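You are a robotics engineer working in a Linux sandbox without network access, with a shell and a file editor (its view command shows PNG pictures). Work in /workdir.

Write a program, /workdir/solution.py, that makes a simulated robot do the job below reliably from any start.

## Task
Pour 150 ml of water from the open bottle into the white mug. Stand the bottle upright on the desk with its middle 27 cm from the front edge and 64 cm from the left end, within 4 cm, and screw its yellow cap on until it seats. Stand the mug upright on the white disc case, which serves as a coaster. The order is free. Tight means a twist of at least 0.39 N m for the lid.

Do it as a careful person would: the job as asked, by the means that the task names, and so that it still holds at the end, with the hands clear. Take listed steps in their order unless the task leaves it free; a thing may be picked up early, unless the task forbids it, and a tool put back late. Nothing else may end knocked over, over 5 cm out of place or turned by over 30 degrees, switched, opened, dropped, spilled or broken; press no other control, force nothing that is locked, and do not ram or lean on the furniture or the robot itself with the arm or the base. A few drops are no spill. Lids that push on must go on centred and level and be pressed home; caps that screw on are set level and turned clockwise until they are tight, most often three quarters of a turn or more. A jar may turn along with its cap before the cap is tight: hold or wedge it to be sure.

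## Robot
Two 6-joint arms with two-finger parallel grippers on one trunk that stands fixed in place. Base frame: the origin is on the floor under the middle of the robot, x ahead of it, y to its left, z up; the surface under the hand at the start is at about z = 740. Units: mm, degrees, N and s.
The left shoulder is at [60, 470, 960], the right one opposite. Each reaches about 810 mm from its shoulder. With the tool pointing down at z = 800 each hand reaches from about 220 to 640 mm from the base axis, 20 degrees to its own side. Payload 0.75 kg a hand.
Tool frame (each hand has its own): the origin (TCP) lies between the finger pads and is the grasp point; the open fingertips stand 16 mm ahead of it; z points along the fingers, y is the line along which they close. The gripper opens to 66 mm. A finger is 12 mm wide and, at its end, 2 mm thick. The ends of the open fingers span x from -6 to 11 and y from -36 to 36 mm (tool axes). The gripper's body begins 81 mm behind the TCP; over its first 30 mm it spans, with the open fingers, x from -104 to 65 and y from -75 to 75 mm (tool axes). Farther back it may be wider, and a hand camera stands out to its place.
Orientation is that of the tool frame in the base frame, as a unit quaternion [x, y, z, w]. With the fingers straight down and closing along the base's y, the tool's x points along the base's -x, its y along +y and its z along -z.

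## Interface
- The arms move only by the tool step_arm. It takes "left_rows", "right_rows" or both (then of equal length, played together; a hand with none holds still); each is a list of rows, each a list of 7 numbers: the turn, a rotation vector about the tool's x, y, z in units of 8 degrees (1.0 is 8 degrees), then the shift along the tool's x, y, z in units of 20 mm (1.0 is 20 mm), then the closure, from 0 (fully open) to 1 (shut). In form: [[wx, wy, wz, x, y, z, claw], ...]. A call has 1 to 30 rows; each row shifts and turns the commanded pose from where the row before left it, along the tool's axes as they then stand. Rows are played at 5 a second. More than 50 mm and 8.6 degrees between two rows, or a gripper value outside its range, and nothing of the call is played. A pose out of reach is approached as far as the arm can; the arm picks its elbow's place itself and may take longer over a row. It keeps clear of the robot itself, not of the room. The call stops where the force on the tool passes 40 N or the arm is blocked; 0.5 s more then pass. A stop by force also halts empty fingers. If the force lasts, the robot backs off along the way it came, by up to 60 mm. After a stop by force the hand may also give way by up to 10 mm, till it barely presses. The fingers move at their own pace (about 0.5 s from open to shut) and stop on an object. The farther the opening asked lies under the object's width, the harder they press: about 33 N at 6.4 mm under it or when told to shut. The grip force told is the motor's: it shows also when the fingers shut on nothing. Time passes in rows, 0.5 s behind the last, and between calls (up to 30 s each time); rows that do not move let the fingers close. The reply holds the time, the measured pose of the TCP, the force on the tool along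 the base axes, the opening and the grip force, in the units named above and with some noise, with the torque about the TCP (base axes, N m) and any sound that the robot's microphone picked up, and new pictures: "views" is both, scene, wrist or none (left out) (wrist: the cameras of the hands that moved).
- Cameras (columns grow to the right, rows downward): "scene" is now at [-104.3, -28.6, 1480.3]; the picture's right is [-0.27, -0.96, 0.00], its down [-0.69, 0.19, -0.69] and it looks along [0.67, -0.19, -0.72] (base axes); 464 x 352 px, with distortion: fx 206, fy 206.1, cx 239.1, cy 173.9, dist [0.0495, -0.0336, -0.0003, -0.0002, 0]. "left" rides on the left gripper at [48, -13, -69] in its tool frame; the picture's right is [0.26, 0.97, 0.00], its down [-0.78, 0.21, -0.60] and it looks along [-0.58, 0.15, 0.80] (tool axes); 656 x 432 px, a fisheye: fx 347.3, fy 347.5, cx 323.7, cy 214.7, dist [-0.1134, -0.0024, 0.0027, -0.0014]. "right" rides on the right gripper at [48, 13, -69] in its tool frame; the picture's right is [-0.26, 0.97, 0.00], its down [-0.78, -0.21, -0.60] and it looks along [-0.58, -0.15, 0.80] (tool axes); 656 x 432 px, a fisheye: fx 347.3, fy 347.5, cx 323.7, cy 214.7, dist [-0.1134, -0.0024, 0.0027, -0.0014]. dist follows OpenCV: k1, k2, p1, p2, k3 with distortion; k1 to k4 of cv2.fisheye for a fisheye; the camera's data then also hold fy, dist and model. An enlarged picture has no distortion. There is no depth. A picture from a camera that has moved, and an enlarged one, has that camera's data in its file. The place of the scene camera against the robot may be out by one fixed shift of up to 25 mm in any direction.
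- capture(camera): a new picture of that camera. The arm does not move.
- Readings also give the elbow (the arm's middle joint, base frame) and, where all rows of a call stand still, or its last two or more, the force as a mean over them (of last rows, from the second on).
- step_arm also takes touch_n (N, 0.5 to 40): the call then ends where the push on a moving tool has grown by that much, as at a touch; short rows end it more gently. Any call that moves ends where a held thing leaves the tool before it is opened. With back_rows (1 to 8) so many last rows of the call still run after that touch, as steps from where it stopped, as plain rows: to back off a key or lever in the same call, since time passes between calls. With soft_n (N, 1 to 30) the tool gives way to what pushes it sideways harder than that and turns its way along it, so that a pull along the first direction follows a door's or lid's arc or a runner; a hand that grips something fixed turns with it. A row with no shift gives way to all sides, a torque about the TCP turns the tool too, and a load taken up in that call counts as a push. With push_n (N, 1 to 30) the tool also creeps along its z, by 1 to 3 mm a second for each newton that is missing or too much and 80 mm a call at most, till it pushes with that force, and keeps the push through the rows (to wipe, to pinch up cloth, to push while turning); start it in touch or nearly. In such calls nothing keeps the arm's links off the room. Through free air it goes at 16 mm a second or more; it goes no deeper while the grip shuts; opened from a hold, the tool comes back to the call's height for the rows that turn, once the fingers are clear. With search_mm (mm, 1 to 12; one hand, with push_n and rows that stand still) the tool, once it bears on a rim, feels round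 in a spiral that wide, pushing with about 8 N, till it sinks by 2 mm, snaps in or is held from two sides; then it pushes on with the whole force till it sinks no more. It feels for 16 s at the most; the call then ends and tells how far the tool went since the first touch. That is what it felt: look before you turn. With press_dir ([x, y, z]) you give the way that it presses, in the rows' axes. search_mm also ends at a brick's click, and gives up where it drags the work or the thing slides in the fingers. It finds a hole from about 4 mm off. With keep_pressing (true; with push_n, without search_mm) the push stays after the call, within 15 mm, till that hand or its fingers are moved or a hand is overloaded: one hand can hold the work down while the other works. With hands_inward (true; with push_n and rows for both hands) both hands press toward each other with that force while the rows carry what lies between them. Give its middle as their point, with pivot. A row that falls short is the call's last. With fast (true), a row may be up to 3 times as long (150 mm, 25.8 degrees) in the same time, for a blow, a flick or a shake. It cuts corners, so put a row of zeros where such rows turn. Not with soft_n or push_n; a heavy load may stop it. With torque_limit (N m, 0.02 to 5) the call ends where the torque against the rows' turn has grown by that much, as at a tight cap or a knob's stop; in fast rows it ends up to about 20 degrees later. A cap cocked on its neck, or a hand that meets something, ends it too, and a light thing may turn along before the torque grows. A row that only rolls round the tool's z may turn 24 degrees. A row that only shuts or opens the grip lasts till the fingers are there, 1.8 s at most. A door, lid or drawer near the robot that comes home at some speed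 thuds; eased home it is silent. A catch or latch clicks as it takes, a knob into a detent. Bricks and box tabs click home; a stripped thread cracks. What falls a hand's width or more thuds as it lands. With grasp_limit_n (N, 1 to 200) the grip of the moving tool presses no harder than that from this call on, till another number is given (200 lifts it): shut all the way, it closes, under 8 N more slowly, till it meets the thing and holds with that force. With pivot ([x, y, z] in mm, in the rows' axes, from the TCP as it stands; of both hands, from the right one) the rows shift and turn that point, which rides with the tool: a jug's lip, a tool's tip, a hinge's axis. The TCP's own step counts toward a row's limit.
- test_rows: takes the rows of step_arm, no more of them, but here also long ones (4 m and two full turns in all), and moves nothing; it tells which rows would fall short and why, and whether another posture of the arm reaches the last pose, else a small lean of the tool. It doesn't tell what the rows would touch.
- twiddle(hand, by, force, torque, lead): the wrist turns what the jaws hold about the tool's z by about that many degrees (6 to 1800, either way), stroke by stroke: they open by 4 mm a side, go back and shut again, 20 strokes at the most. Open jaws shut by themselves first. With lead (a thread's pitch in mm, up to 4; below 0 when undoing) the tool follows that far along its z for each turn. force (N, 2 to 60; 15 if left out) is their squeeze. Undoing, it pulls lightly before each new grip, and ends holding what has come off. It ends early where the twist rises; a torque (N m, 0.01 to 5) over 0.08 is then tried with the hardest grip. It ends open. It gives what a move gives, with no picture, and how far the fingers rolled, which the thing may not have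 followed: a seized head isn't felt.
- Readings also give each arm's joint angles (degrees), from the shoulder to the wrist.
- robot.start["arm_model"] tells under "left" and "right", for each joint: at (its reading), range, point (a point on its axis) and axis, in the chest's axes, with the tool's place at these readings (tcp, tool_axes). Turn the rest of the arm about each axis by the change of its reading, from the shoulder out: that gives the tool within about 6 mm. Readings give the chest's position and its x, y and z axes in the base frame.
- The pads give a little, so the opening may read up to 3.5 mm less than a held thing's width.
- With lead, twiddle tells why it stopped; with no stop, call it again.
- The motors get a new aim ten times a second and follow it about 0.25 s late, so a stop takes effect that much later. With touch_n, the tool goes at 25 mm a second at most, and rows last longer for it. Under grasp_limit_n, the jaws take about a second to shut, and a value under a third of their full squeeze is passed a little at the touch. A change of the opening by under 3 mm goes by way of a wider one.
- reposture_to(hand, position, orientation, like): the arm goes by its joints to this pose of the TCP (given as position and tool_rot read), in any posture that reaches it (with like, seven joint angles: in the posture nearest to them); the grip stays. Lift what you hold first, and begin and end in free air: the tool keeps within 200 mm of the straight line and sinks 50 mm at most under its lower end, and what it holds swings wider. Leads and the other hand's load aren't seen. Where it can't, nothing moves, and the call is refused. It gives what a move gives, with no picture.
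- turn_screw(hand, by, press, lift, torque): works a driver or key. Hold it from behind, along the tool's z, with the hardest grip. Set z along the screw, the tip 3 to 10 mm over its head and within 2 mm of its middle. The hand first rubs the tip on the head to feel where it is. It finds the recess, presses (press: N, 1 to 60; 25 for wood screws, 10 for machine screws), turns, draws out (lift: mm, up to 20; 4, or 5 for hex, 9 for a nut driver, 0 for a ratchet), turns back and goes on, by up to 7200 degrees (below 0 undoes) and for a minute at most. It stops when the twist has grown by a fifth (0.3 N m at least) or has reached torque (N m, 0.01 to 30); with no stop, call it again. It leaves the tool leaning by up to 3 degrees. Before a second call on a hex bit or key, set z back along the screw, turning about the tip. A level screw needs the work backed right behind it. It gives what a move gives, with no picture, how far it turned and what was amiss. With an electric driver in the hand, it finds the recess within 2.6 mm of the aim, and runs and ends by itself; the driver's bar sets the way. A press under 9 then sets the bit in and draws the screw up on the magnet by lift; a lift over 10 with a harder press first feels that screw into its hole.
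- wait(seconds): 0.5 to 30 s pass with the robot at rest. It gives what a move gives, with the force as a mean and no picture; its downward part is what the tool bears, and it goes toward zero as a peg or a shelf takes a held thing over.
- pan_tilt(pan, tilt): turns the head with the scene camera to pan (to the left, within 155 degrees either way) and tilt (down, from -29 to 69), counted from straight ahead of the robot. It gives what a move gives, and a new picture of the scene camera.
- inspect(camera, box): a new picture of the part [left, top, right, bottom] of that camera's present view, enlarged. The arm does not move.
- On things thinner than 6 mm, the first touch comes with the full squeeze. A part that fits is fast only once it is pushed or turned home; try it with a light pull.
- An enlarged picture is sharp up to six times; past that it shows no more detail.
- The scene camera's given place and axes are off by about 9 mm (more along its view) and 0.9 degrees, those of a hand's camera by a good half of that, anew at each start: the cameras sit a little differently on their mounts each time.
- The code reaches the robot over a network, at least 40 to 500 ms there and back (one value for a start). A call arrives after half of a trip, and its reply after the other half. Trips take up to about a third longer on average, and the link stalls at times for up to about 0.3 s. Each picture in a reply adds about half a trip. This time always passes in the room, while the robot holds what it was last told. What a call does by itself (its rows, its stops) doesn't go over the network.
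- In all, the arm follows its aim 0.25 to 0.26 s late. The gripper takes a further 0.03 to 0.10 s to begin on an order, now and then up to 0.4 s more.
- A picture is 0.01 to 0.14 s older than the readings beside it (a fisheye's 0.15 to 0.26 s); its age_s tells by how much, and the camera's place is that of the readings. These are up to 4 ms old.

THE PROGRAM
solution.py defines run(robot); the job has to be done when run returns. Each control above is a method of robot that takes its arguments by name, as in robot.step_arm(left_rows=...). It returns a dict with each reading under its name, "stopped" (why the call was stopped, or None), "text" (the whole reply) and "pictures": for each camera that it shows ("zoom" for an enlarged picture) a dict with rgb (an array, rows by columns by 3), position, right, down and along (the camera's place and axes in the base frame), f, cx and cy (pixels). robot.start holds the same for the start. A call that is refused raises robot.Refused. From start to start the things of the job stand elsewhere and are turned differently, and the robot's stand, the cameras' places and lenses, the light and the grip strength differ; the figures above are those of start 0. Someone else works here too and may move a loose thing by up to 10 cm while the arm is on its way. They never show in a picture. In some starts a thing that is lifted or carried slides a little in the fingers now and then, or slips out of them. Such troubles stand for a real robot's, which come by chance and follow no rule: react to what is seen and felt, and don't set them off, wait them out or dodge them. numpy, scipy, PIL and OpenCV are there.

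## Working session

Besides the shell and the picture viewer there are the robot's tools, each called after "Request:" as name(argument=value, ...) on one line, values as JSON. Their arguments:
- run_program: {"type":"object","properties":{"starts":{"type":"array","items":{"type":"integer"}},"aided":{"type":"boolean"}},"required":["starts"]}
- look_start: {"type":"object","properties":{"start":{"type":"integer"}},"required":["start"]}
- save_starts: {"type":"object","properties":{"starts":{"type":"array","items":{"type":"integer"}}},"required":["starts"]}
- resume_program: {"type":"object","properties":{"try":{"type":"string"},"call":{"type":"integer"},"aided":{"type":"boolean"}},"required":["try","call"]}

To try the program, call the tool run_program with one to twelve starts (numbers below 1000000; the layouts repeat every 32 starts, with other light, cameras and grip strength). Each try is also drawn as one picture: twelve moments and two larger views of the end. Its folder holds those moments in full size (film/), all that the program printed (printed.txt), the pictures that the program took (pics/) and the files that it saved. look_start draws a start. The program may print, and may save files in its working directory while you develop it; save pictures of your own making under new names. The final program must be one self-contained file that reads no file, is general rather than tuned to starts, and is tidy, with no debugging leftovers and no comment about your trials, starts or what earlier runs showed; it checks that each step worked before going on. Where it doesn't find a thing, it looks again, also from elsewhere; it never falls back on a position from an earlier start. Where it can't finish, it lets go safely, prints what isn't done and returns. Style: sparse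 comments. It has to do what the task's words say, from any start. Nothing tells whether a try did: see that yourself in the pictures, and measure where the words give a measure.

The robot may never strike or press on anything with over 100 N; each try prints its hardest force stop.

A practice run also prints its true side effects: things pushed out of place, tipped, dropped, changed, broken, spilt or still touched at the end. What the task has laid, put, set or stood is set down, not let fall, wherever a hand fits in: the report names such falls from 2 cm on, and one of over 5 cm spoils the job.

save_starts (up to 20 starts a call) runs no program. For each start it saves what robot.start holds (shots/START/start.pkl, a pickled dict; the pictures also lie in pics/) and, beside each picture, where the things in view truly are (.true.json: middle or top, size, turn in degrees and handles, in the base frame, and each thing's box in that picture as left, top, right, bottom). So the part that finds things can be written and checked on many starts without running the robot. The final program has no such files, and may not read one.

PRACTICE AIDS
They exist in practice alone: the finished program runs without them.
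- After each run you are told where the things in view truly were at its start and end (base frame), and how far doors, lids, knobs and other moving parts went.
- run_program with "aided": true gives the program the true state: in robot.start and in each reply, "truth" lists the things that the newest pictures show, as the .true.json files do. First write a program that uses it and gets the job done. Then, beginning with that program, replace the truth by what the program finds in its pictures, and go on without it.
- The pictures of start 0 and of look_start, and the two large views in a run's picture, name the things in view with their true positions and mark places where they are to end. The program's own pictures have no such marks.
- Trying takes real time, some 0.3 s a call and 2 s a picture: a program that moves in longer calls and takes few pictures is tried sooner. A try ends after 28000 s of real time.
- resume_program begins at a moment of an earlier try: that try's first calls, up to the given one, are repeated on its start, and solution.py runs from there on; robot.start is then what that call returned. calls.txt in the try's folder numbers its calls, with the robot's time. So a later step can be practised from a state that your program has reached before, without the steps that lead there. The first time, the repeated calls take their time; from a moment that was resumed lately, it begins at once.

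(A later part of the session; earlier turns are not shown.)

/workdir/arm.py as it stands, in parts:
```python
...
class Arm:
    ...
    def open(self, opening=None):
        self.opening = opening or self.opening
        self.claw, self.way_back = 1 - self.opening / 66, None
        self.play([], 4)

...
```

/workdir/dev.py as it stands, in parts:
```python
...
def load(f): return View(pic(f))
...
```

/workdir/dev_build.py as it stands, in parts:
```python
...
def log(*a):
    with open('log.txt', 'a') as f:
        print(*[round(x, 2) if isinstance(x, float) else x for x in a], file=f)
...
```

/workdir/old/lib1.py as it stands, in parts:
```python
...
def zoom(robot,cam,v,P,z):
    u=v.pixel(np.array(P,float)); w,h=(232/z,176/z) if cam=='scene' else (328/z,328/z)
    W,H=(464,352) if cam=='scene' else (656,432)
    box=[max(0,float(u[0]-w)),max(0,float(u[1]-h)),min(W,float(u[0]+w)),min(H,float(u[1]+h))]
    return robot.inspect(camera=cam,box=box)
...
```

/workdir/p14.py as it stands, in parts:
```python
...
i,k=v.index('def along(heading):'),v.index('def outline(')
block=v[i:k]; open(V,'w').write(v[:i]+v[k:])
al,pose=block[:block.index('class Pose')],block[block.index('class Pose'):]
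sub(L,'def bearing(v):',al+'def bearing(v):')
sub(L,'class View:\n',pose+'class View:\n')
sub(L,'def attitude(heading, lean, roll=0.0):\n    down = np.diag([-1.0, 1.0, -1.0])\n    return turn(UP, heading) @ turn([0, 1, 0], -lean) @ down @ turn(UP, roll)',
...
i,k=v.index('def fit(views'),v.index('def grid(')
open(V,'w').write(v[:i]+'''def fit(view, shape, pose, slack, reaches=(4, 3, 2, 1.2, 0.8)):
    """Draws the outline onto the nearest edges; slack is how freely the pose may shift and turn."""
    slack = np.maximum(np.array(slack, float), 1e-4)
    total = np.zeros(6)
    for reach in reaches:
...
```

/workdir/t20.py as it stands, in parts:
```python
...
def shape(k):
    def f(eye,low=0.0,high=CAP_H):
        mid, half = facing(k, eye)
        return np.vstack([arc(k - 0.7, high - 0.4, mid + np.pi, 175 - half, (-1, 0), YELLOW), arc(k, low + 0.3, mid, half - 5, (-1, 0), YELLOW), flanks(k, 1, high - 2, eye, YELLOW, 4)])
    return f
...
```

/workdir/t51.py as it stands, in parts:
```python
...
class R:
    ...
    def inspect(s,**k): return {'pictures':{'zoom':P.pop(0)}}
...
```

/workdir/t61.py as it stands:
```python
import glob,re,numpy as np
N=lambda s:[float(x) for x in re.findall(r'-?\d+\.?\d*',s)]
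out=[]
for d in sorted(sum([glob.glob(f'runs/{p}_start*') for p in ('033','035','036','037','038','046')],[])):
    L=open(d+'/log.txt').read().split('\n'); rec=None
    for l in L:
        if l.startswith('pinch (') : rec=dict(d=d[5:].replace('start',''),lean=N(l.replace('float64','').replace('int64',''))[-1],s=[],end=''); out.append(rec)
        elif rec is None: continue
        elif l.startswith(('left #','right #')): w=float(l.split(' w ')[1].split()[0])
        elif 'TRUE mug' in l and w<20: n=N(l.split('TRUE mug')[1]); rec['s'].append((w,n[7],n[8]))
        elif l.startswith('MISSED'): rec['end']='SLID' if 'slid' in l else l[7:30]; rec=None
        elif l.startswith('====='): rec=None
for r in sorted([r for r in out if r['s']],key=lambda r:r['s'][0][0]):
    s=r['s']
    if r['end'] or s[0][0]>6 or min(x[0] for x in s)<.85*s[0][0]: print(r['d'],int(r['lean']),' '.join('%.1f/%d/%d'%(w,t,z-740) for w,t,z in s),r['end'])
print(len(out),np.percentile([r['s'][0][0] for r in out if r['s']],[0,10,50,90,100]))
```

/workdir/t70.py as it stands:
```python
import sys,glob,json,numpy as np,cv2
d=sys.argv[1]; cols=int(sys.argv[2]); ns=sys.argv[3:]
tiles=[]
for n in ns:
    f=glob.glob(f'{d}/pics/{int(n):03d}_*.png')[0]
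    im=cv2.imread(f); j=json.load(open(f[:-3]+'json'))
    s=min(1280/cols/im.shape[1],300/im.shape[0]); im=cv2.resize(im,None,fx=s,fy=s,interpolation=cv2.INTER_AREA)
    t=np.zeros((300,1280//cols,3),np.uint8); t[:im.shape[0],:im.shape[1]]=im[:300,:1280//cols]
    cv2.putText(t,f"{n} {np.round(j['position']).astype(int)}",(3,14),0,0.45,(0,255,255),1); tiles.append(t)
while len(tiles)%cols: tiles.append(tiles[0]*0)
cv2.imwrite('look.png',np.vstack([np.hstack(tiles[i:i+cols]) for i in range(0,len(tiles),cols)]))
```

View /workdir/look.png

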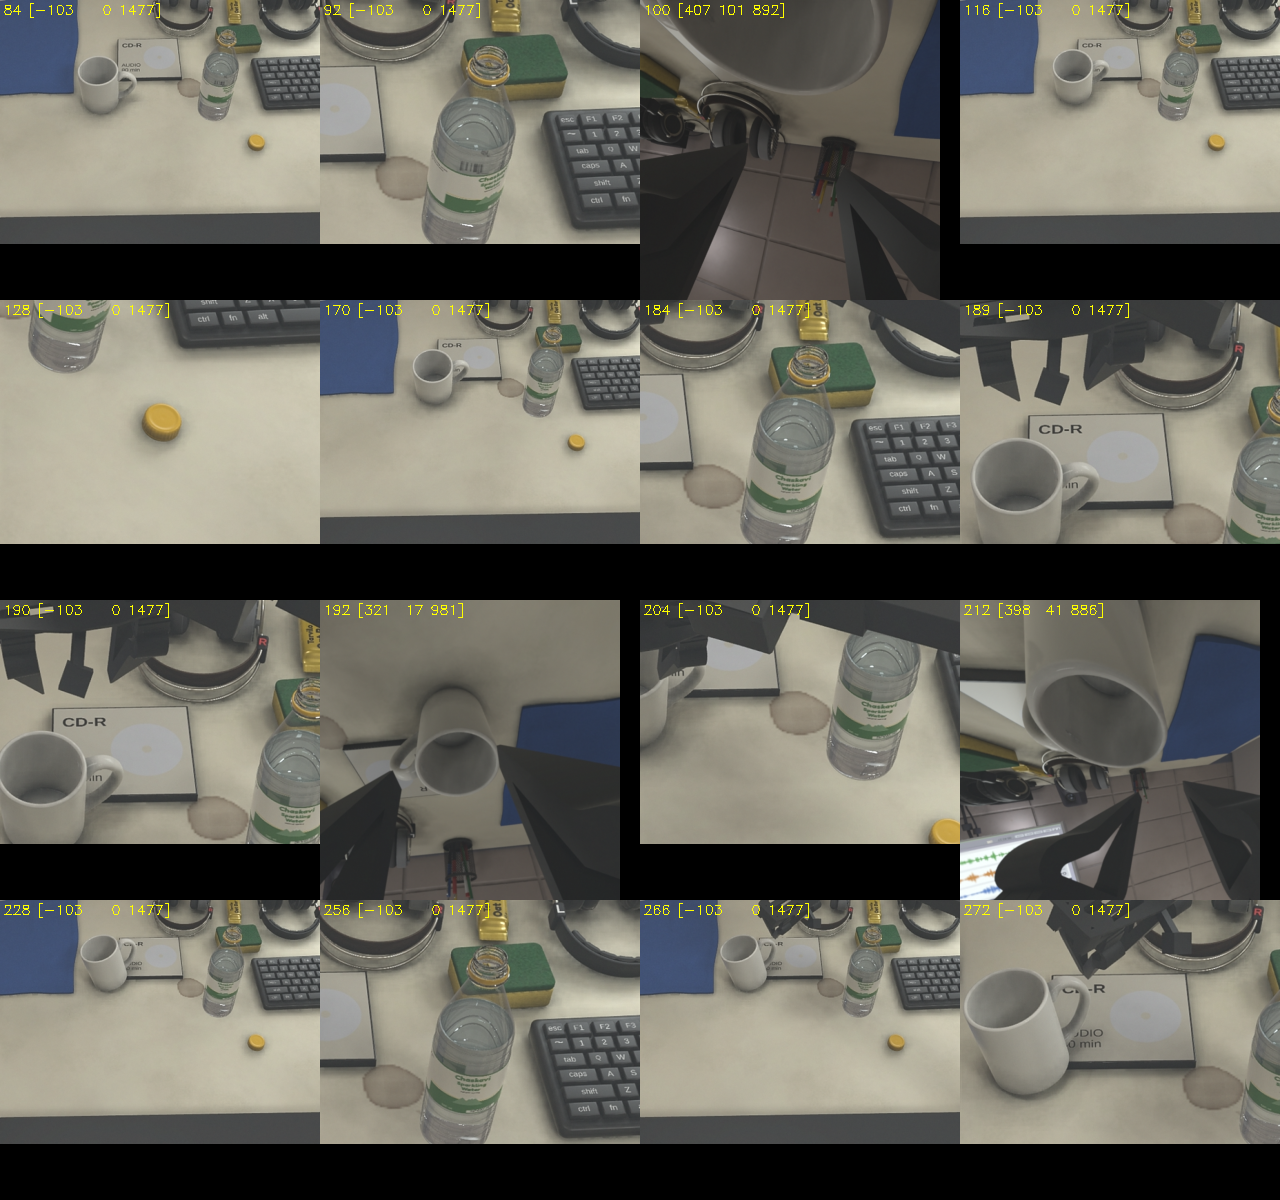

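View /workdir/runs/054_start312/film.png

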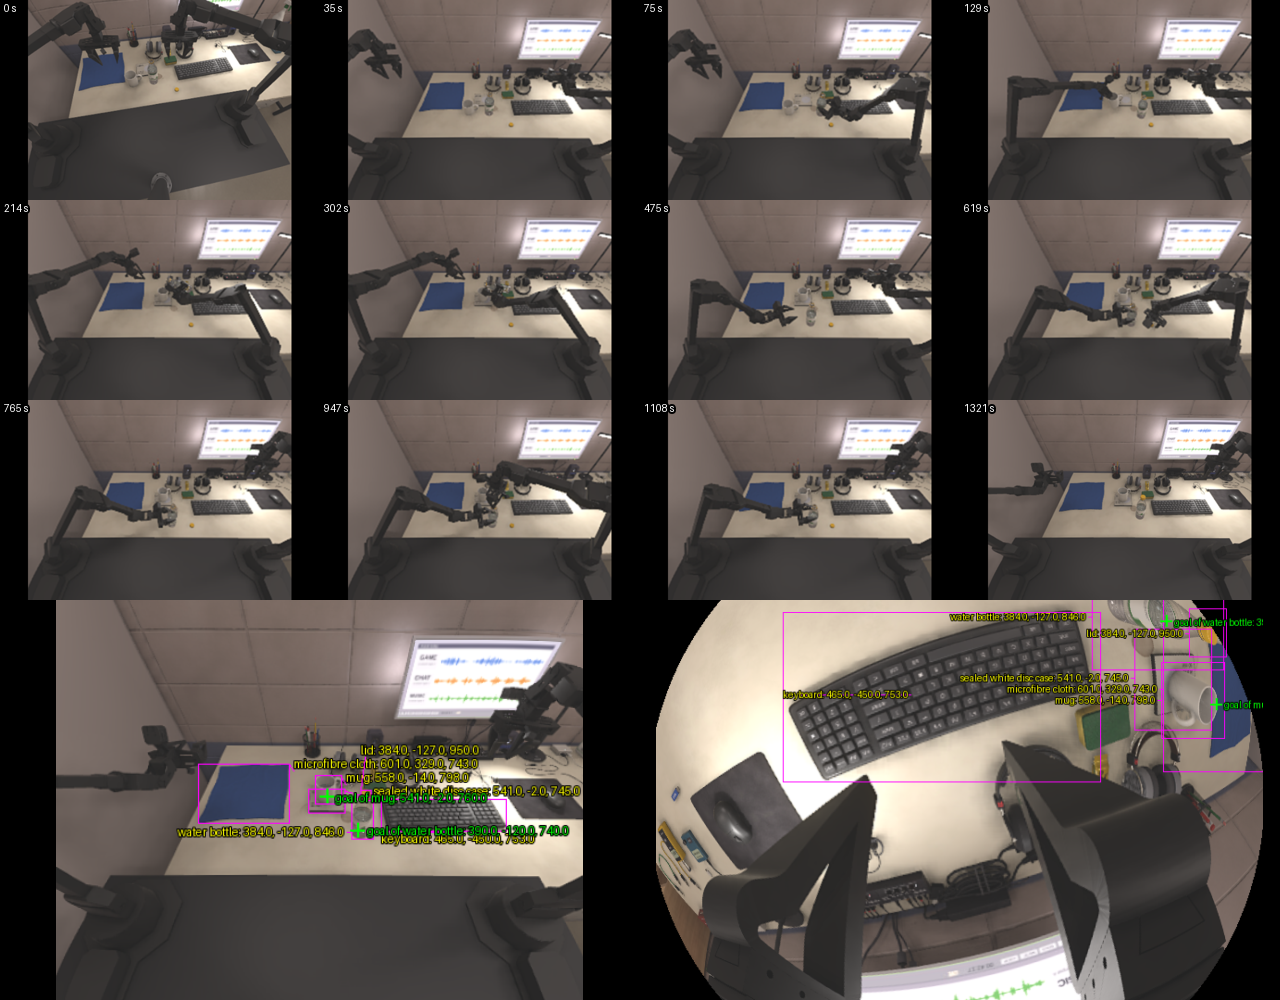

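```bash
cd /workdir && d=runs/054_start312; awk 'NR>330 && NR<520{printf "%s:%s:%s ", $1,$2,substr($4,1,4)}' $d/calls.txt; echo; python3 t61.py | tail -40
```

```text
331:505.1:step 332:505.2:insp 333:505.3:insp 334:505.6:insp 335:505.7:insp 336:505.8:insp 337:507.4:step 338:507.4:insp 339:512.4:repo 340:513.7:step 341:516.3:step 342:516.3:insp 343:519.7:step 344:523.5:step 345:523.5:insp 346:526.5:step 347:526.6:insp 348:529.5:step 349:529.5:insp 350:531.7:step 351:532.8:step 352:534.0:step 353:535.1:step 354:536.3:step 355:537.1:step 356:538.6:step 357:542.4:step 358:545.9:step 359:547.9:repo 360:549.4:step 361:553.1:step 362:555.5:step 363:557.3:repo 364:557.4:insp 365:558.3:insp 366:558.9:insp 367:559.0:insp 368:559.1:insp 369:559.5:insp 370:560.9:step 371:564.0:step 372:564.1:insp 373:564.2:insp 374:567.4:step 375:567.4:insp 376:568.3:insp 377:569.9:step 378:571.1:step 379:571.1:insp 380:575.3:step 381:577.9:step 382:579.0:step 383:579.1:insp 384:582.5:step 385:583.6:step 386:585.7:step 387:587.3:step 388:587.3:insp 389:587.5:insp 390:589.0:step 391:592.4:step 392:592.5:insp 393:592.6:insp 394:592.9:insp 395:592.9:insp 396:593.0:insp 397:594.6:step 398:594.7:insp 399:599.2:repo 400:600.6:step 401:603.1:step 402:603.1:insp 403:606.5:step 404:610.3:step 405:610.3:insp 406:613.4:step 407:613.4:insp 408:616.0:step 409:616.0:insp 410:618.2:step 411:619.3:step 412:620.5:step 413:621.6:step 414:622.8:step 415:623.9:step 416:625.5:step 417:626.3:step 418:627.6:step 419:631.4:step 420:635.0:step 421:636.9:repo 422:638.4:step 423:642.2:step 424:644.5:step 425:646.2:repo 426:646.3:insp 427:647.1:insp 428:647.7:insp 429:647.9:insp 430:648.0:insp 431:648.3:insp 432:649.7:step 433:652.8:step 434:652.9:insp 435:653.0:insp 436:656.2:step 437:656.2:insp 438:657.0:insp 439:658.6:step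 440:659.8:step 441:659.8:insp 442:664.0:step 443:666.5:step 444:667.7:step 445:668.8:step 446:668.9:insp 447:672.2:step 448:673.4:step 449:675.7:step 450:677.3:step 451:677.3:insp 452:677.5:insp 453:679.0:step 454:682.1:step 455:682.2:insp 456:683.8:step 457:683.8:insp 458:688.3:repo 459:689.7:step 460:692.2:step 461:692.2:insp 462:695.6:step 463:699.4:step 464:699.4:insp 465:702.5:step 466:702.5:insp 467:705.1:step 468:705.2:insp 469:707.3:step 470:708.4:step 471:709.6:step 472:710.7:step 473:711.9:step 474:713.0:step 475:714.2:step 476:715.2:step 477:716.5:step 478:720.3:step 479:723.8:step 480:725.8:repo 481:727.3:step 482:731.1:step 483:733.4:step 484:735.1:repo 485:735.2:insp 486:736.1:insp 487:736.7:insp 488:736.8:insp 489:736.9:insp 490:737.3:insp 491:738.7:step 492:741.8:step 493:741.9:insp 494:742.0:insp 495:745.2:step 496:745.3:insp 497:746.1:insp 498:747.7:step 499:748.9:step 500:748.9:insp 501:753.0:step 502:755.6:step 503:756.8:step 504:756.8:insp 505:760.2:step 506:761.4:step 507:763.7:step 508:765.3:step 509:765.3:insp 510:765.5:insp 511:767.0:step 512:770.2:step 513:770.2:insp 514:770.3:insp 515:770.6:insp 516:770.7:insp 517:770.8:insp 518:772.4:step 519:772.5:insp 
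037_122 30 7.3/2/-1 6.7/4/27 6.6/4/27 6.6/5/27 6.6/5/30 6.6/5/30 6.6/5/28 6.6/5/27 6.6/5/27 
033_48 30 7.4/3/-1 7.2/4/27 7.2/4/38 7.2/5/33 7.2/6/29 7.2/6/26 7.1/6/22 7.1/6/18 7.1/7/15 6.0/7/16 
033_55 30 7.4/1/0 7.3/2/26 7.3/2/38 7.3/2/37 6.6/2/34 6.6/2/33 6.6/2/31 6.6/2/31 
037_114 30 7.4/4/-4 4.6/11/16 SLID
046_205 50 7.6/2/0 7.5/4/17 6.6/10/16 6.6/10/21 5.1/12/19 SLID
038_129 30 7.7/2/-1 7.6/5/29 7.6/5/40 7.6/5/36 7.6/5/36 7.6/5/35 7.6/5/34 7.6/5/33 7.6/5/33 
035_108 44 7.8/3/-2 5.3/0/8 SLID
037_112 30 7.8/2/-1 7.8/1/29 5.1/5/7 SLID
038_126 37 7.8/5/-3 7.0/5/22 6.9/6/33 6.9/6/30 6.9/6/31 6.9/6/29 6.9/6/29 6.9/6/26 6.9/6/26 
046_205 50 7.8/0/10 7.2/2/23 7.2/3/35 7.2/3/29 
046_219 55 7.8/2/-1 5.0/10/17 SLID
035_109 30 7.9/0/0 7.6/1/30 7.5/2/35 7.5/2/34 7.5/2/33 7.6/2/30 7.6/2/30 7.6/2/30 
038_132 37 8.1/5/-2 7.8/6/28 7.8/6/35 7.8/6/32 7.8/6/31 7.8/6/30 7.2/7/28 7.1/8/26 6.8/7/25 6.8/7/25 
037_112 37 8.3/5/-1 8.2/4/22 8.2/5/35 8.2/5/32 8.9/6/32 8.9/6/29 8.9/6/26 8.9/6/25 8.9/7/25 8.9/7/25 
037_123 37 8.3/1/-1 7.9/5/23 7.8/4/22 7.8/4/22 7.8/4/22 7.8/4/24 7.8/5/33 7.8/5/30 7.8/5/30 
036_65 44 8.4/1/0 7.8/3/20 7.8/4/30 7.8/3/32 7.8/4/30 7.8/4/31 7.8/4/31 7.8/4/30 7.6/3/25 
038_131 37 8.4/17/-15 8.0/18/17 8.0/18/22 8.0/18/25 7.9/17/20 7.9/17/18 7.9/17/19 7.9/17/19 the mug isn't on the mi
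038_142 44 8.4/2/-1 8.4/2/26 8.4/2/27 8.4/3/37 8.4/3/36 8.4/4/29 8.4/5/27 8.4/5/27 
036_67 37 8.5/2/-2 7.7/2/21 7.7/2/28 7.7/3/28 7.7/2/23 7.7/2/22 7.7/2/21 7.7/2/20 7.7/2/20 
037_121 50 8.5/0/0 8.2/1/21 8.2/1/24 8.2/1/33 7.4/4/29 7.3/2/26 7.3/2/22 7.3/2/20 7.3/2/20 
046_205 50 8.5/2/10 6.1/8/23 SLID
035_100 37 8.6/1/-1 7.8/5/29 7.8/6/40 7.8/5/37 7.8/5/36 7.8/5/34 7.8/5/31 7.8/5/29 7.8/5/28 7.8/5/28 
036_100 37 8.6/5/-1 8.5/5/29 8.5/6/42 8.5/6/40 8.5/6/39 8.5/5/38 8.7/5/37 8.7/6/35 8.7/5/34 
046_219 55 8.7/13/-6 7.7/16/18 7.7/16/29 7.7/16/22 7.7/16/20 7.7/16/18 7.7/16/19 
036_108 37 8.8/5/-3 6.8/9/18 6.7/10/20 6.7/10/27 6.7/11/26 6.7/11/25 6.7/11/24 6.7/12/23 6.7/12/23 
046_120 37 9.0/2/-1 7.3/7/16 7.2/8/30 7.2/7/26 7.2/7/25 7.2/7/23 7.2/6/21 7.2/6/20 7.2/6/20 
033_43 37 9.1/1/0 8.0/6/19 7.9/6/32 7.9/5/30 7.9/5/26 7.9/4/23 7.9/3/20 7.9/3/18 7.9/2/17 7.9/2/17 
033_44 44 9.1/4/-3 8.6/3/23 8.5/3/29 8.5/5/36 8.5/4/30 8.5/4/27 8.3/5/27 8.3/5/25 8.3/5/25 
033_36 37 9.2/1/0 8.0/4/20 8.0/5/30 8.0/4/25 8.0/3/23 8.0/3/22 8.0/3/20 8.0/3/18 8.0/3/17 8.0/3/17 
033_63 44 9.4/0/0 8.7/3/24 8.7/5/37 8.6/4/34 8.6/3/29 8.6/3/28 8.6/2/26 8.6/2/25 8.6/2/24 8.6/2/25 
035_108 37 9.4/3/-1 5.3/1/4 SLID
033_35 50 9.8/1/-1 8.1/4/23 8.1/5/32 8.1/4/31 8.1/4/29 8.1/4/29 8.1/4/28 8.1/4/26 8.1/4/26 
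038_127 44 9.8/2/0 8.0/8/29 8.0/8/35 8.0/8/38 8.0/7/35 8.0/7/34 8.0/6/31 6.9/10/25 SLID
033_59 55 10.1/1/0 8.4/5/25 8.4/6/36 8.4/6/35 8.4/6/33 8.4/6/31 8.4/5/30 8.4/6/28 8.4/6/28 
046_219 55 10.1/1/0 5.6/12/16 SLID
037_119 44 10.5/1/0 8.1/9/18 8.0/8/20 8.0/8/21 8.0/9/29 8.0/9/31 8.0/8/26 8.0/8/25 8.0/8/25 
037_120 44 10.8/2/-1 10.0/2/28 10.0/2/27 10.0/2/28 9.9/2/34 9.9/2/33 9.9/2/28 9.7/3/22 9.3/3/21 9.3/4/15 
035_110 44 10.9/1/-1 8.5/5/23 8.5/5/24 8.4/5/29 8.4/6/30 8.4/6/26 4.5/18/13 4.5/18/13 the mug isn't on the mi
038_126 37 12.2/2/-1 7.0/12/20 SLID
86 [ 4.4   5.5   7.75  9.8  12.2 ]
```

```bash
cd /workdir && python3 - <<'EOF'
import glob,json,numpy as np
d='runs/054_start312'
for f in sorted(glob.glob(d+'/pics/*zoom.json')):
    j=json.load(open(f)); p=np.array(j['position'])
    if p[2]<900 and p[1]<-130 and p[0]<420: print(f[-13:-10],p,np.round(j['along'],2),round(j['f']),end=' | ')
EOF
```

```text
044 [ 323.4 -182.9  824.6] [0.59 0.7  0.41] 347 | 048 [ 292.8 -130.1  811.8] [0.59 0.72 0.38] 437 | 074 [ 314.5 -159.3  835.7] [0.54 0.76 0.37] 153 | 149 [ 347.1 -279.9  817.9] [0.16 0.89 0.42] 351 | 152 [ 338.6 -258.5  808. ] [0.16 0.92 0.35] 428 | 157 [ 342.5 -194.8  832.9] [0.16 0.92 0.35] 309 | 162 [ 348.9 -198.8  797.8] [0.13 0.92 0.36] 334 | 168 [ 349.5 -198.7  820.6] [0.13 0.92 0.36] 311 | 170 [ 353.7 -205.5  820.6] [0.35 0.87 0.34] 189 | 176 [ 381.  -137.7  831.1] [0.93 0.18 0.33] 249 | 268 [ 363.8 -307.3  811.3] [0.45 0.79 0.42] 358 | 274 [ 367.  -257.1  809. ] [0.46 0.81 0.36] 435 | 280 [ 397.3 -198.7  836. ] [0.45 0.81 0.37] 301 | 285 [ 401.4 -206.9  798.7] [0.43 0.82 0.38] 320 | 291 [ 401.1 -207.9  821. ] [0.43 0.82 0.37] 255 | 385 [ 316.1 -214.9  888.7] [-0.36  0.47 -0.8 ] 935 | 387 [ 346.9 -240.3  861.4] [-0.36  0.47 -0.81] 1831 | 390 [ 341.1 -240.3  837.9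] [-0.35  0.46 -0.82] 1639 | 448 [ 314.6 -214.7  889.5] [-0.37  0.47 -0.8 ] 944 | 450 [ 345.8 -239.4  854. ] [-0.37  0.47 -0.81] 1826 | 452 [ 339.8 -241.1  836. ] [-0.36  0.47 -0.81] 1626 | 510 [ 314.1 -216.1  889.6] [-0.36  0.47 -0.8 ] 944 | 512 [ 345.8 -240.   854.2] [-0.36  0.47 -0.8 ] 1838 | 514 [ 339.3 -240.6  836.2] [-0.35  0.46 -0.82] 1626 | 574 [ 311.6 -218.5  889.3] [-0.36  0.47 -0.8 ] 942 | 576 [ 341.7 -244.   853.4] [-0.36  0.47 -0.8 ] 1835 | 578 [ 334.7 -244.6  835.8] [-0.35  0.46 -0.81] 1614 | 639 [ 311.1 -218.4  889. ] [-0.36  0.47 -0.8 ] 938 | 641 [ 342.  -244.3  853.9] [-0.36  0.47 -0.8 ] 1835 | 643 [ 335.3 -244.4  836.3] [-0.35  0.47 -0.81] 1632 | 700 [ 309.8 -218.1  889. ] [-0.37  0.47 -0.8 ] 941 | 702 [ 340.5 -242.5  854.5] [-0.36  0.47 -0.81] 1854 | 704 [ 333.  -243.5  837. ] [-0.35  0.46 -0.82] 1628 | 761 [ 311.7 -217.3  888.7] [-0.37  0.47 -0.8 ] 944 | 763 [ 342.2 -243.9  851.5] [-0.37  0.47 -0.8 ] 1833 | 765 [ 335.1 -243.8  836.1] [-0.36  0.46 -0.81] 1652 | 824 [ 239.8 -211.3  888.6] [ 0.47  0.37 -0.8 ] 940 | 827 [ 274.2 -238.4  859. ] [ 0.47  0.35 -0.81] 1885 | 830 [ 269.2 -237.6  836.9] [ 0.47  0.35 -0.81] 1635 | 836 [ 267.5 -232.8  823.4] [ 0.47  0.34 -0.82] 1494 | 
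```

```bash
cd /workdir && python3 t70.py runs/054_start312 4 385 387 390 452 824 827 830 836; cat per.py | head -60; grep -n "def top_hold" -A3 job.py
```

```text
# least, sure: scores of a fit; posts: upright cylinders (x, top, radius) that the hands keep clear of
Kind = namedtuple("Kind", "name shapes low high radius grain least sure posts")
BOTTLE = Kind("bottle", (label_shape, bottle_shape), 60, 205, 35, 2.0, 0.3, 0.42, ((0, 150, 33), (0, 185, 26), (0, 220, 17)))
MUG = Kind("mug", (rim_shape, mug_shape), 0, 95, 45, 2.0, 0.45, 0.55, ((0, 95, 40), (50, 84, 9), (66, 80, 12)))
COASTER = Kind("disc case", (case_shape,), 0, 10, 95, 2.0, 0.42, 0.56, ())
CAP = Kind("cap", (cap_shape,), 0, 13, 22, 1.5, 0.48, 0.6, ((0, 13, 16),))
NECK = Kind("bottle's neck", (collar_shape,), 198, 202, 22, 0.8, 0.48, 0.6, ())
TOP = Kind("cap on the bottle", (crown_shape,), 198, 218, 22, 1.5, 0.4, 0.53, ())


def best(view, shape, pose, shifts, step):
    score = search(view, shape, pose, shifts, step)
    return Pose(pose.p + shifts[score.argmax()], pose.R, score.max())


def find_edge(view, mid, inward, half):
    run = half * np.cross(UP, inward)
    shape = lambda eye: line(-run, run, inward, LIGHT, 60)
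    shifts = grid((130, 2)) * inward
    found = max((best(view, shape, Pose(mid, turn(UP, a)), shifts, 3) for a in range(-12, 13)), key=lambda f: f.score)
    return fit(view, shape, found, (5, 5, 0, 0, 0, 1), (4, 3))


def case_guesses(view, middle, span):
    light = view.blurred(0.5)[..., LIGHT]
    lines = np.clip(cv2.morphologyEx(light, cv2.MORPH_BLACKHAT, np.ones((5, 5))) / 0.25, 0, 1)
    dark = np.float32(light < np.percentile(light, 75) - 0.45)
    maps = cv2.GaussianBlur(np.dstack([lines, dark]), (0, 0), 0.8)
    steps = np.arange(-span - 90, span + 90, 2.0)
    cells = np.stack(np.broadcast_arrays(steps[:, None], steps, CASE[2]), -1)
    a, b = (CASE[:2] / 4).round().astype(int) * 2
    border = np.zeros((a + 9, b + 9), np.float32)
    border[:], border[3:-3, 3:-3], border[6:-6, 6:-6], border[9:-9, 9:-9] = -0.5, 1, -0.5, 0
    found = []
    for yaw in range(-90, 90, 3):
        frame = Pose(middle, turn(UP, yaw))
        top = sample(maps, view.pixel(frame(cells)))
        score = cv2.filter2D(top[..., 0], -1, border) / (6 * (a + b)) - 0.5 * cv2.blur(top[..., 1], (b, a))
        score[apart(cells, 0) > span] = -1
        for _ in range(3):
            cell = cells.reshape(-1, 3)[score.argmax()]
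            found.append(Pose(frame(cell - CASE[2] * UP), frame.R, score.max()))
            score[apart(cells, cell) < 20] = -1
    return distinct(found, 5)


def distinct(found, n, gap=15):
    kept = []
    for pose in sorted(found, key=lambda f: -f.score):
        if len(kept) < n and all(np.linalg.norm(pose.p - k.p) > gap for k in kept):
            kept.append(pose)
    return kept


def likely(view, shape, pose, shifts, step, n, gap=15):
    score = search(view, shape, pose, shifts, step)
    return distinct([Pose(pose.p + shifts[i], pose.R, score[i]) for i in np.argsort(score)[-200 * n:]], n, gap)

43:def top_hold(top, up, heading, above=0.0):
44-    return Pose(top + (6 + above) * up, upright(up) @ attitude(heading, 0))
45-
46-
```

View /workdir/look.png

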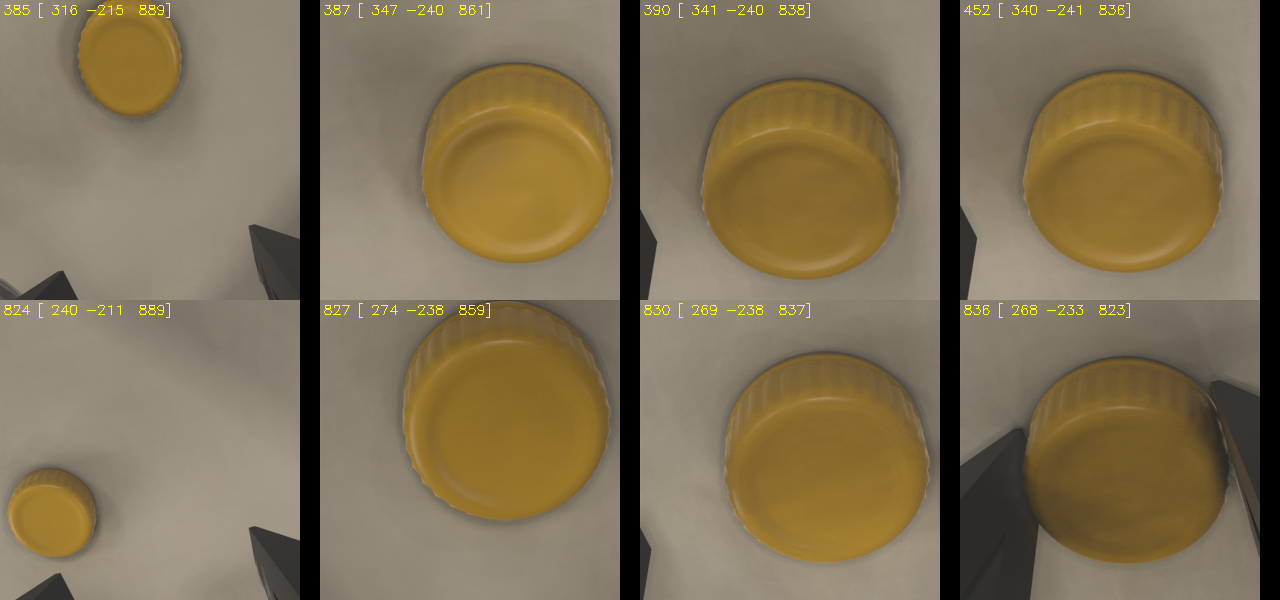

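```bash
cd /workdir && cp solution.py old/solution_054.py
cat > solution.py <<'EOF'
import numpy as np
def run(robot):
    s = robot.start
    for k in ('left_position','left_tool_rot','right_position','right_tool_rot','right_ft_force','right_ft_torque','left_ft_force','right_joint angles','right_elbow','right_width'):
        print(k, s[k])
    r = robot.capture(camera='scene')
    robot.inspect(camera='scene', box=[170,130,330,260])
    robot.capture(camera='left'); robot.capture(camera='right')
    for t in r['truth']: print(t['name'], t.get('centre'))
EOF
```

```text
(no output)
```

Request:
resume_program(try="054_start312", call=354, aided=true)

```text
start 312: the program ran to its end; ended at 537 s after 4 calls; force stops 0; side effects: water bottle is still touched; picture: runs/055_start312/film.png
truly, at the start (base frame, mm): water bottle middle [415.0, -47.0, 846.0], turned 134.0 degrees; mug middle [425.0, 87.0, 787.0], turned -90.0 degrees; left desk end top [465.0, -105.0, 740.0], turned -90.0 degrees; sealed white disc case middle [540.0, 0.0, 745.0], turned -90.0 degrees; lid middle [310.0, -200.0, 746.0], turned -90.0 degrees; sponge middle [588.0, -210.0, 756.0]
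truly, at the end (base frame, mm): water bottle middle [326.0, -59.0, 846.0], turned 78.0 degrees; mug middle [558.0, -14.0, 798.0], turned -55.0 degrees; left desk end top [465.0, -105.0, 740.0], turned -90.0 degrees; sealed white disc case middle [541.0, -2.0, 745.0], turned -90.0 degrees; lid middle [310.0, -200.0, 746.0], turned -90.0 degrees; sponge middle [588.0, -210.0, 756.0]; keyboard middle [465.0, -450.0, 753.0], turned -88.0 degrees; snack bar middle [715.0, -222.0, 750.0], turned -6.0 degrees; grey headphones middle [699.0, -91.0, 783.0], turned -102.0 degrees; black headphones middle [684.0, -350.0, 783.0], turned -90.0 degrees
truly, parts that move: monitor turns from 0 (shut) to -8 (open) degrees: 0 at the start, 0 to 0 on the way, 0 at the end
left_position [295.1, -73.2, 852.9]
left_tool_rot [0.455, 0.593, -0.37, 0.552]
right_position [311.1, -199.3, 755.1]
right_tool_rot [0.946, -0.324, 0.02, 0.016]
right_ft_force [-9.2, -17.5, 22.3]
right_ft_torque [-1.08, 0.6, 0.02]
left_ft_force [-0.7, 0.4, 1.8]
right_joint angles [48.7, 28.2, 0.0, 115.5, -4.9, 37.1, -89.7]
right_elbow [190.3, -321.8, 1199.5]
right_width 50.5
water bottle [326.0, -59.0, 846.0]
mug [558.0, -14.0, 798.0]
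left desk end None
sealed white disc case [541.0, -2.0, 745.0]
lid [310.0, -200.0, 746.0]
sponge [588.0, -210.0, 756.0]
keyboard [465.0, -450.0, 753.0]
snack bar [715.0, -222.0, 750.0]
grey headphones [699.0, -91.0, 783.0]
black headphones [684.0, -350.0, 783.0]
```

```bash
cd /workdir && cp old/solution_054.py solution.py; ls runs/055_start312/pics; python3 - <<'EOF'
import glob,cv2,numpy as np
fs=sorted(glob.glob('runs/055_start312/pics/*.png'))
ims=[cv2.imread(f) for f in fs[-3:]]
ims=[cv2.resize(i,(640,int(640*i.shape[0]/i.shape[1]))) for i in ims]
H=max(i.shape[0] for i in ims)
ims=[np.pad(i,((0,H-i.shape[0]),(0,0),(0,0))) for i in ims]+[np.zeros((H,640,3),np.uint8)]
im=np.vstack([np.hstack(ims[:2]),np.hstack(ims[2:])])
cv2.imwrite('look.png',(255*(im/255.)**0.65).astype(np.uint8))
EOF
```

```text
400_scene.json
400_scene.png
401_zoom.json
401_zoom.png
402_left.json
402_left.png
403_right.json
403_right.png
```

View /workdir/look.png

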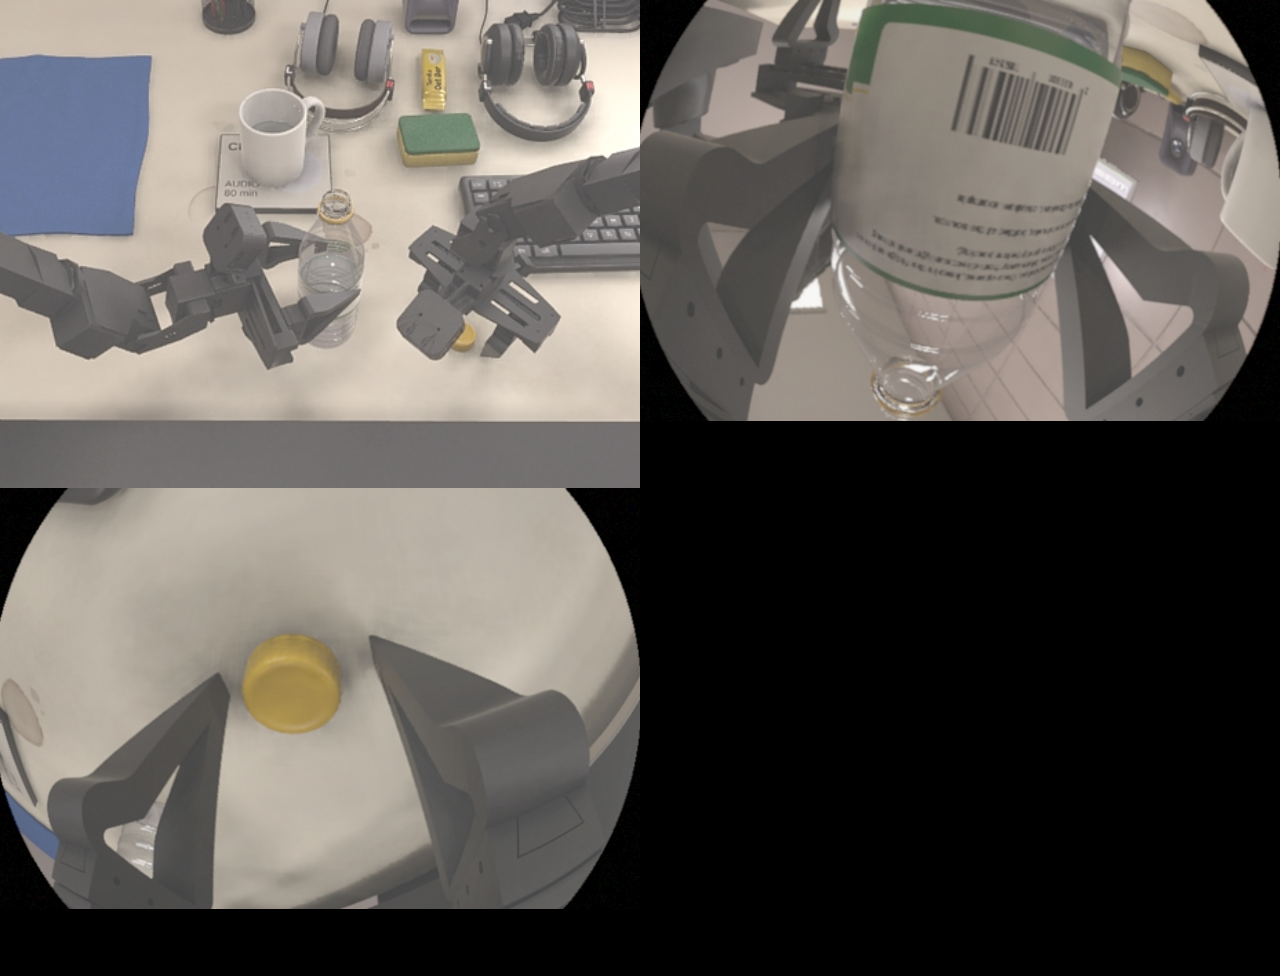

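```bash
cd /workdir && cat > t71.py <<'EOF'
import glob,re,numpy as np
N=lambda s:[float(x) for x in re.findall(r'-?\d+\.?\d*',s)]
for d in sorted(sum([glob.glob(f'runs/{p}_start*') for p in ('035','036','037','038','046')],[])):
    L=open(d+'/log.txt').read().split('\n')
    for i,l in enumerate(L):
        if l.startswith('cap roll'):
            seg=[];seen=0;out=[]
            for m in L[i:i+80]:
                if 'see cap' in m: seen+=1; last=m
                if seen==3 and m.startswith('right #'):
                    e=N(m.split('err')[1].split(' F ')[0]); F=N(m.split(' F ')[1].split(' q ')[0]); w=float(m.split(' w ')[1].split()[0])
                    out.append('(%.1f %.1f %.1f|%d|%.0f)'%(*e[:3],F[2],w))
                if seen==4: print(d[5:].replace('start',''),l[9:],' '.join(out),'in tool',N(m.split('in tool')[1])); break
EOF
python3 t71.py
```

```text
046_120 -90 (-1.6 -2.8 -0.8|7|48) (-0.7 -1.7 -1.1|4|49) (-0.3 -1.0 -1.0|6|48) (0.0 0.7 -1.2|4|31) in tool [-2.7, 0.0, 4.8]
046_141 -150 (-0.5 0.2 0.9|6|48) (0.8 1.6 0.6|4|30) in tool [0.2, -0.2, 7.2]
046_213 -150 (-0.4 0.2 -1.5|5|48) (-0.7 -0.1 -1.7|4|30) in tool [0.7, 0.0, 4.8]
046_219 -150 (-0.6 -0.8 -0.8|6|48) (-0.4 -0.9 -1.2|7|30) in tool [0.5, 0.2, 5.9]
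```

```bash
cd /workdir && cat > t71.py <<'EOF'
import glob,re,numpy as np
N=lambda s:[float(x) for x in re.findall(r'-?\d+\.?\d*',s)]
for d in sorted(sum([glob.glob(f'runs/{p}_start*') for p in ('033','035','036','037','038','046')],[])):
    L=open(d+'/log.txt').read().split('\n')
    seen=0;out=[]
    for m in L:
        if 'see cap [' in m:
            seen+=1
            if seen==4: print(d[5:].replace('start',''),' '.join(out),'in tool',N(m.split('in tool')[1])); break
        if seen==3 and m.startswith('right #'):
            e=N(m.split('err')[1].split(' F ')[0]); F=N(m.split(' F ')[1].split(' q ')[0]); w=float(m.split(' w ')[1].split()[0])
            out.append('(%.1f %.1f %.1f|%d|%.0f)'%(*e[:3],F[2],w))
EOF
python3 t71.py
```

```text
033_33 (-1.5 -0.3 -0.8|6|48) (-1.3 -0.5 -1.7|4|48) (-1.2 -0.5 -1.8|4|48) (-0.3 -0.5 -1.7|4|48) (0.0 -0.5 -1.7|2|30) in tool [1.3, -0.0, 4.4]
033_35 (0.4 -0.5 0.2|6|48) (0.2 -0.6 -0.3|5|30) in tool [-1.4, -0.0, 6.3]
033_36 (0.6 -0.1 -0.3|5|48) (0.5 -0.1 -0.5|10|30) in tool [-1.5, -0.1, 6.5]
033_43 (-0.7 -0.1 0.2|5|48) (-0.4 0.2 -0.2|10|30) in tool [0.8, -0.1, 7.2]
033_44 (-0.0 -0.2 0.1|6|48) (-0.2 -0.5 -0.2|6|30) in tool [0.5, 0.1, 6.5]
033_48 (-1.1 -0.3 0.9|6|48) (-1.2 0.6 0.5|4|31) in tool [1.4, -0.1, 7.4]
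033_55 (-0.8 -0.5 -1.9|5|48) (-0.6 -0.4 -2.1|6|30) in tool [1.0, -0.1, 4.9]
033_57 (-2.0 -0.6 -1.2|7|48) (-0.5 -0.5 -0.7|5|48) (1.2 -0.1 -0.3|5|30) in tool [1.1, 0.0, 5.9]
033_58 (-1.1 -2.3 -1.5|5|48) (-0.6 -0.4 -1.8|4|48) (-0.6 -0.3 -2.0|6|30) in tool [0.7, 0.0, 4.9]
033_59 (-0.4 0.0 -0.6|6|48) (0.0 0.3 -0.8|10|31) in tool [0.6, 0.0, 6.0]
033_63 (-0.5 0.9 0.0|6|48) (0.2 1.4 -0.4|5|30) in tool [1.1, -0.1, 6.9]
033_78 (-1.8 -0.9 0.1|6|48) (-1.0 -0.0 -0.9|7|48) (0.1 0.2 -1.0|6|30) in tool [0.3, -0.0, 5.6]
035_100 (1.5 2.8 4.7|6|48) (1.5 1.8 2.6|6|48) (0.2 0.4 0.6|6|48) (0.1 -0.1 -0.1|5|30) in tool [-0.5, -0.1, 7.3]
035_101 (-0.4 -0.3 2.1|5|48) (0.4 0.7 1.9|4|31) in tool [-0.2, 0.1, 8.6]
035_105 (-2.0 -0.4 0.7|6|48) (0.4 -0.2 -0.0|5|48) (0.5 -0.6 -0.3|6|30) in tool [0.8, -0.1, 6.4]
035_106 (0.9 1.6 1.0|5|48) (1.7 2.1 0.7|4|48) (0.2 -0.1 -0.7|3|48) (0.1 -0.2 -1.0|6|31) in tool [1.3, -0.0, 5.7]
035_109 (-1.6 -1.1 -1.7|6|48) (-1.7 -1.0 -2.5|3|48) (-0.8 -1.4 -2.7|2|48) (-0.4 -1.0 -2.7|1|48) (-0.3 -0.9 -2.6|-2|48) (0.6 -1.1 -2.4|-2|48) (0.5 -0.9 -2.3|-4|48) (0.0 -0.1 -2.1|0|30) in tool [1.6, 0.0, 4.7]
035_110 (-1.5 -0.5 0.1|6|48) (-1.4 -0.9 -1.0|7|48) (-0.9 0.1 -1.1|7|48) (0.2 1.3 -1.1|4|30) in tool [0.4, -0.1, 5.4]
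036_100 (-0.2 0.0 0.3|6|48) (-0.2 0.0 0.3|8|30) in tool [-0.5, -0.0, 7.4]
036_101 (-0.3 -0.9 -1.5|7|48) (0.4 0.2 -1.7|5|30) in tool [-0.1, 0.0, 5.2]
036_106 (-1.2 -1.0 0.1|5|48) (-0.4 -0.5 -0.2|4|48) (0.1 -0.5 -0.4|10|31) in tool [1.7, -0.0, 6.2]
036_108 (-1.1 -1.0 -0.6|6|48) (-1.3 -0.9 -0.8|8|30) in tool [1.3, 0.0, 6.9]
036_65 (-0.4 -1.0 -2.2|6|48) (-0.4 -0.9 -2.2|5|48) (-0.3 -0.6 -2.1|6|31) in tool [1.6, -0.0, 4.4]
036_67 (0.4 -0.5 -0.3|4|48) (0.3 -1.1 -0.9|6|30) in tool [-0.8, -0.1, 6.1]
037_112 (1.4 2.7 6.2|5|48) (1.9 1.3 2.4|5|48) (2.0 1.8 1.0|4|48) (1.4 1.1 0.6|4|48) (-0.5 -1.1 -0.3|3|48) (-1.0 -0.9 -0.5|7|31) in tool [1.2, 0.0, 6.3]
037_113 (-2.0 -3.8 -1.9|7|48) (0.4 -1.1 -1.8|4|48) (0.6 -0.9 -1.8|4|30) in tool [1.1, -0.1, 4.9]
037_114 (0.1 -0.7 -1.7|5|48) (0.2 -1.0 -1.8|9|30) in tool [0.2, 0.1, 5.0]
037_115 (0.2 -0.2 0.5|6|48) (-0.1 -0.2 0.2|9|30) in tool [-0.6, 0.1, 7.2]
037_116 (-0.1 -0.3 -2.5|6|48) (-0.1 -0.6 -3.0|6|30) in tool [0.7, 0.0, 4.0]
037_117 (-1.9 -1.4 -2.1|6|48) (-0.5 -0.6 -1.8|5|48) (-0.3 -0.4 -2.0|4|30) in tool [1.4, 0.1, 5.0]
037_118 (-0.3 -0.1 -0.3|5|48) (0.6 -1.2 -0.9|8|30) in tool [0.6, -0.0, 6.0]
037_119 (-2.9 -1.8 -2.1|7|48) (-2.7 -1.7 -2.1|5|48) (-0.7 -0.2 -1.8|5|48) (0.0 -0.3 -1.9|2|30) in tool [1.5, -0.0, 4.5]
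037_120 (1.2 -1.0 7.1|5|48) (0.6 0.1 3.0|3|48) (0.6 0.8 1.1|5|48) (0.7 1.1 0.8|4|30) in tool [-1.2, -0.0, 7.1]
037_121 (-3.7 -2.3 -1.5|5|48) (-1.3 -1.8 -1.9|6|48) (0.4 -0.0 -1.2|3|48) (0.7 0.3 -1.1|2|31) in tool [0.2, 0.0, 5.1]
037_122 (0.2 -0.3 -0.0|6|48) (-0.1 -0.4 -0.3|6|30) in tool [-0.8, -0.0, 6.5]
037_123 (1.4 1.6 1.3|7|48) (0.3 0.7 -0.1|5|48) (0.0 0.5 -0.3|5|30) in tool [-0.7, 0.1, 6.7]
038_124 (-0.7 -0.2 0.6|6|48) (0.5 -0.6 0.6|6|30) in tool [0.6, 0.0, 7.5]
038_125 (-0.3 0.6 0.7|4|48) (0.1 1.0 0.8|3|31) in tool [-0.2, -0.1, 7.7]
038_126 (1.1 -0.1 1.3|6|48) (0.7 0.1 1.0|6|31) in tool [-1.2, -0.3, 7.6]
038_127 (-1.9 -0.7 -1.2|6|48) (-1.9 -0.7 -1.5|4|48) (-1.4 -0.7 -1.5|2|48) (0.4 -0.4 -0.7|3|48) (0.8 -0.4 -0.7|5|30) in tool [-0.7, -0.0, 6.0]
038_128 (0.1 -1.2 -0.9|6|48) (-0.1 -1.2 -1.1|5|30) in tool [0.9, 0.0, 5.4]
038_129 (-1.1 -0.3 -1.3|6|48) (-1.6 -0.7 -1.8|4|31) in tool [1.9, -0.0, 5.0]
038_130 (-1.8 -3.0 -2.6|7|48) (-1.7 -2.8 -2.5|7|48) (-0.2 0.4 -2.3|4|48) (0.1 0.8 -2.2|4|30) in tool [0.9, -0.2, 4.5]
038_131 (0.1 0.4 -1.7|6|48) (0.3 0.8 -1.9|7|31) in tool [0.1, -0.1, 5.4]
038_132 (0.8 0.4 1.0|6|48) (0.7 -0.0 0.2|10|30) in tool [-0.9, -0.2, 7.3]
038_133 (-0.6 -2.5 -1.8|5|48) (0.2 0.4 -0.8|4|48) (0.2 0.9 -0.7|4|31) in tool [0.0, 0.0, 6.1]
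038_141 (-1.8 -0.9 -0.8|7|48) (-0.1 -1.2 -1.4|4|48) (1.1 -0.1 -0.9|4|30) in tool [1.3, -0.1, 5.4]
038_142 (-1.1 -2.1 -1.1|7|48) (-1.8 -1.5 -1.7|5|48) (-1.2 -0.7 -1.4|3|48) (-0.9 -0.5 -1.2|2|48) (-1.1 0.1 -1.0|3|30) in tool [1.4, 0.0, 6.1]
046_120 (-1.6 -2.8 -0.8|7|48) (-0.7 -1.7 -1.1|4|49) (-0.3 -1.0 -1.0|6|48) (0.0 0.7 -1.2|4|31) in tool [-2.7, 0.0, 4.8]
046_141 (-0.5 0.2 0.9|6|48) (0.8 1.6 0.6|4|30) in tool [0.2, -0.2, 7.2]
046_213 (-0.4 0.2 -1.5|5|48) (-0.7 -0.1 -1.7|4|30) in tool [0.7, 0.0, 4.8]
046_219 (-0.6 -0.8 -0.8|6|48) (-0.4 -0.9 -1.2|7|30) in tool [0.5, 0.2, 5.9]
```

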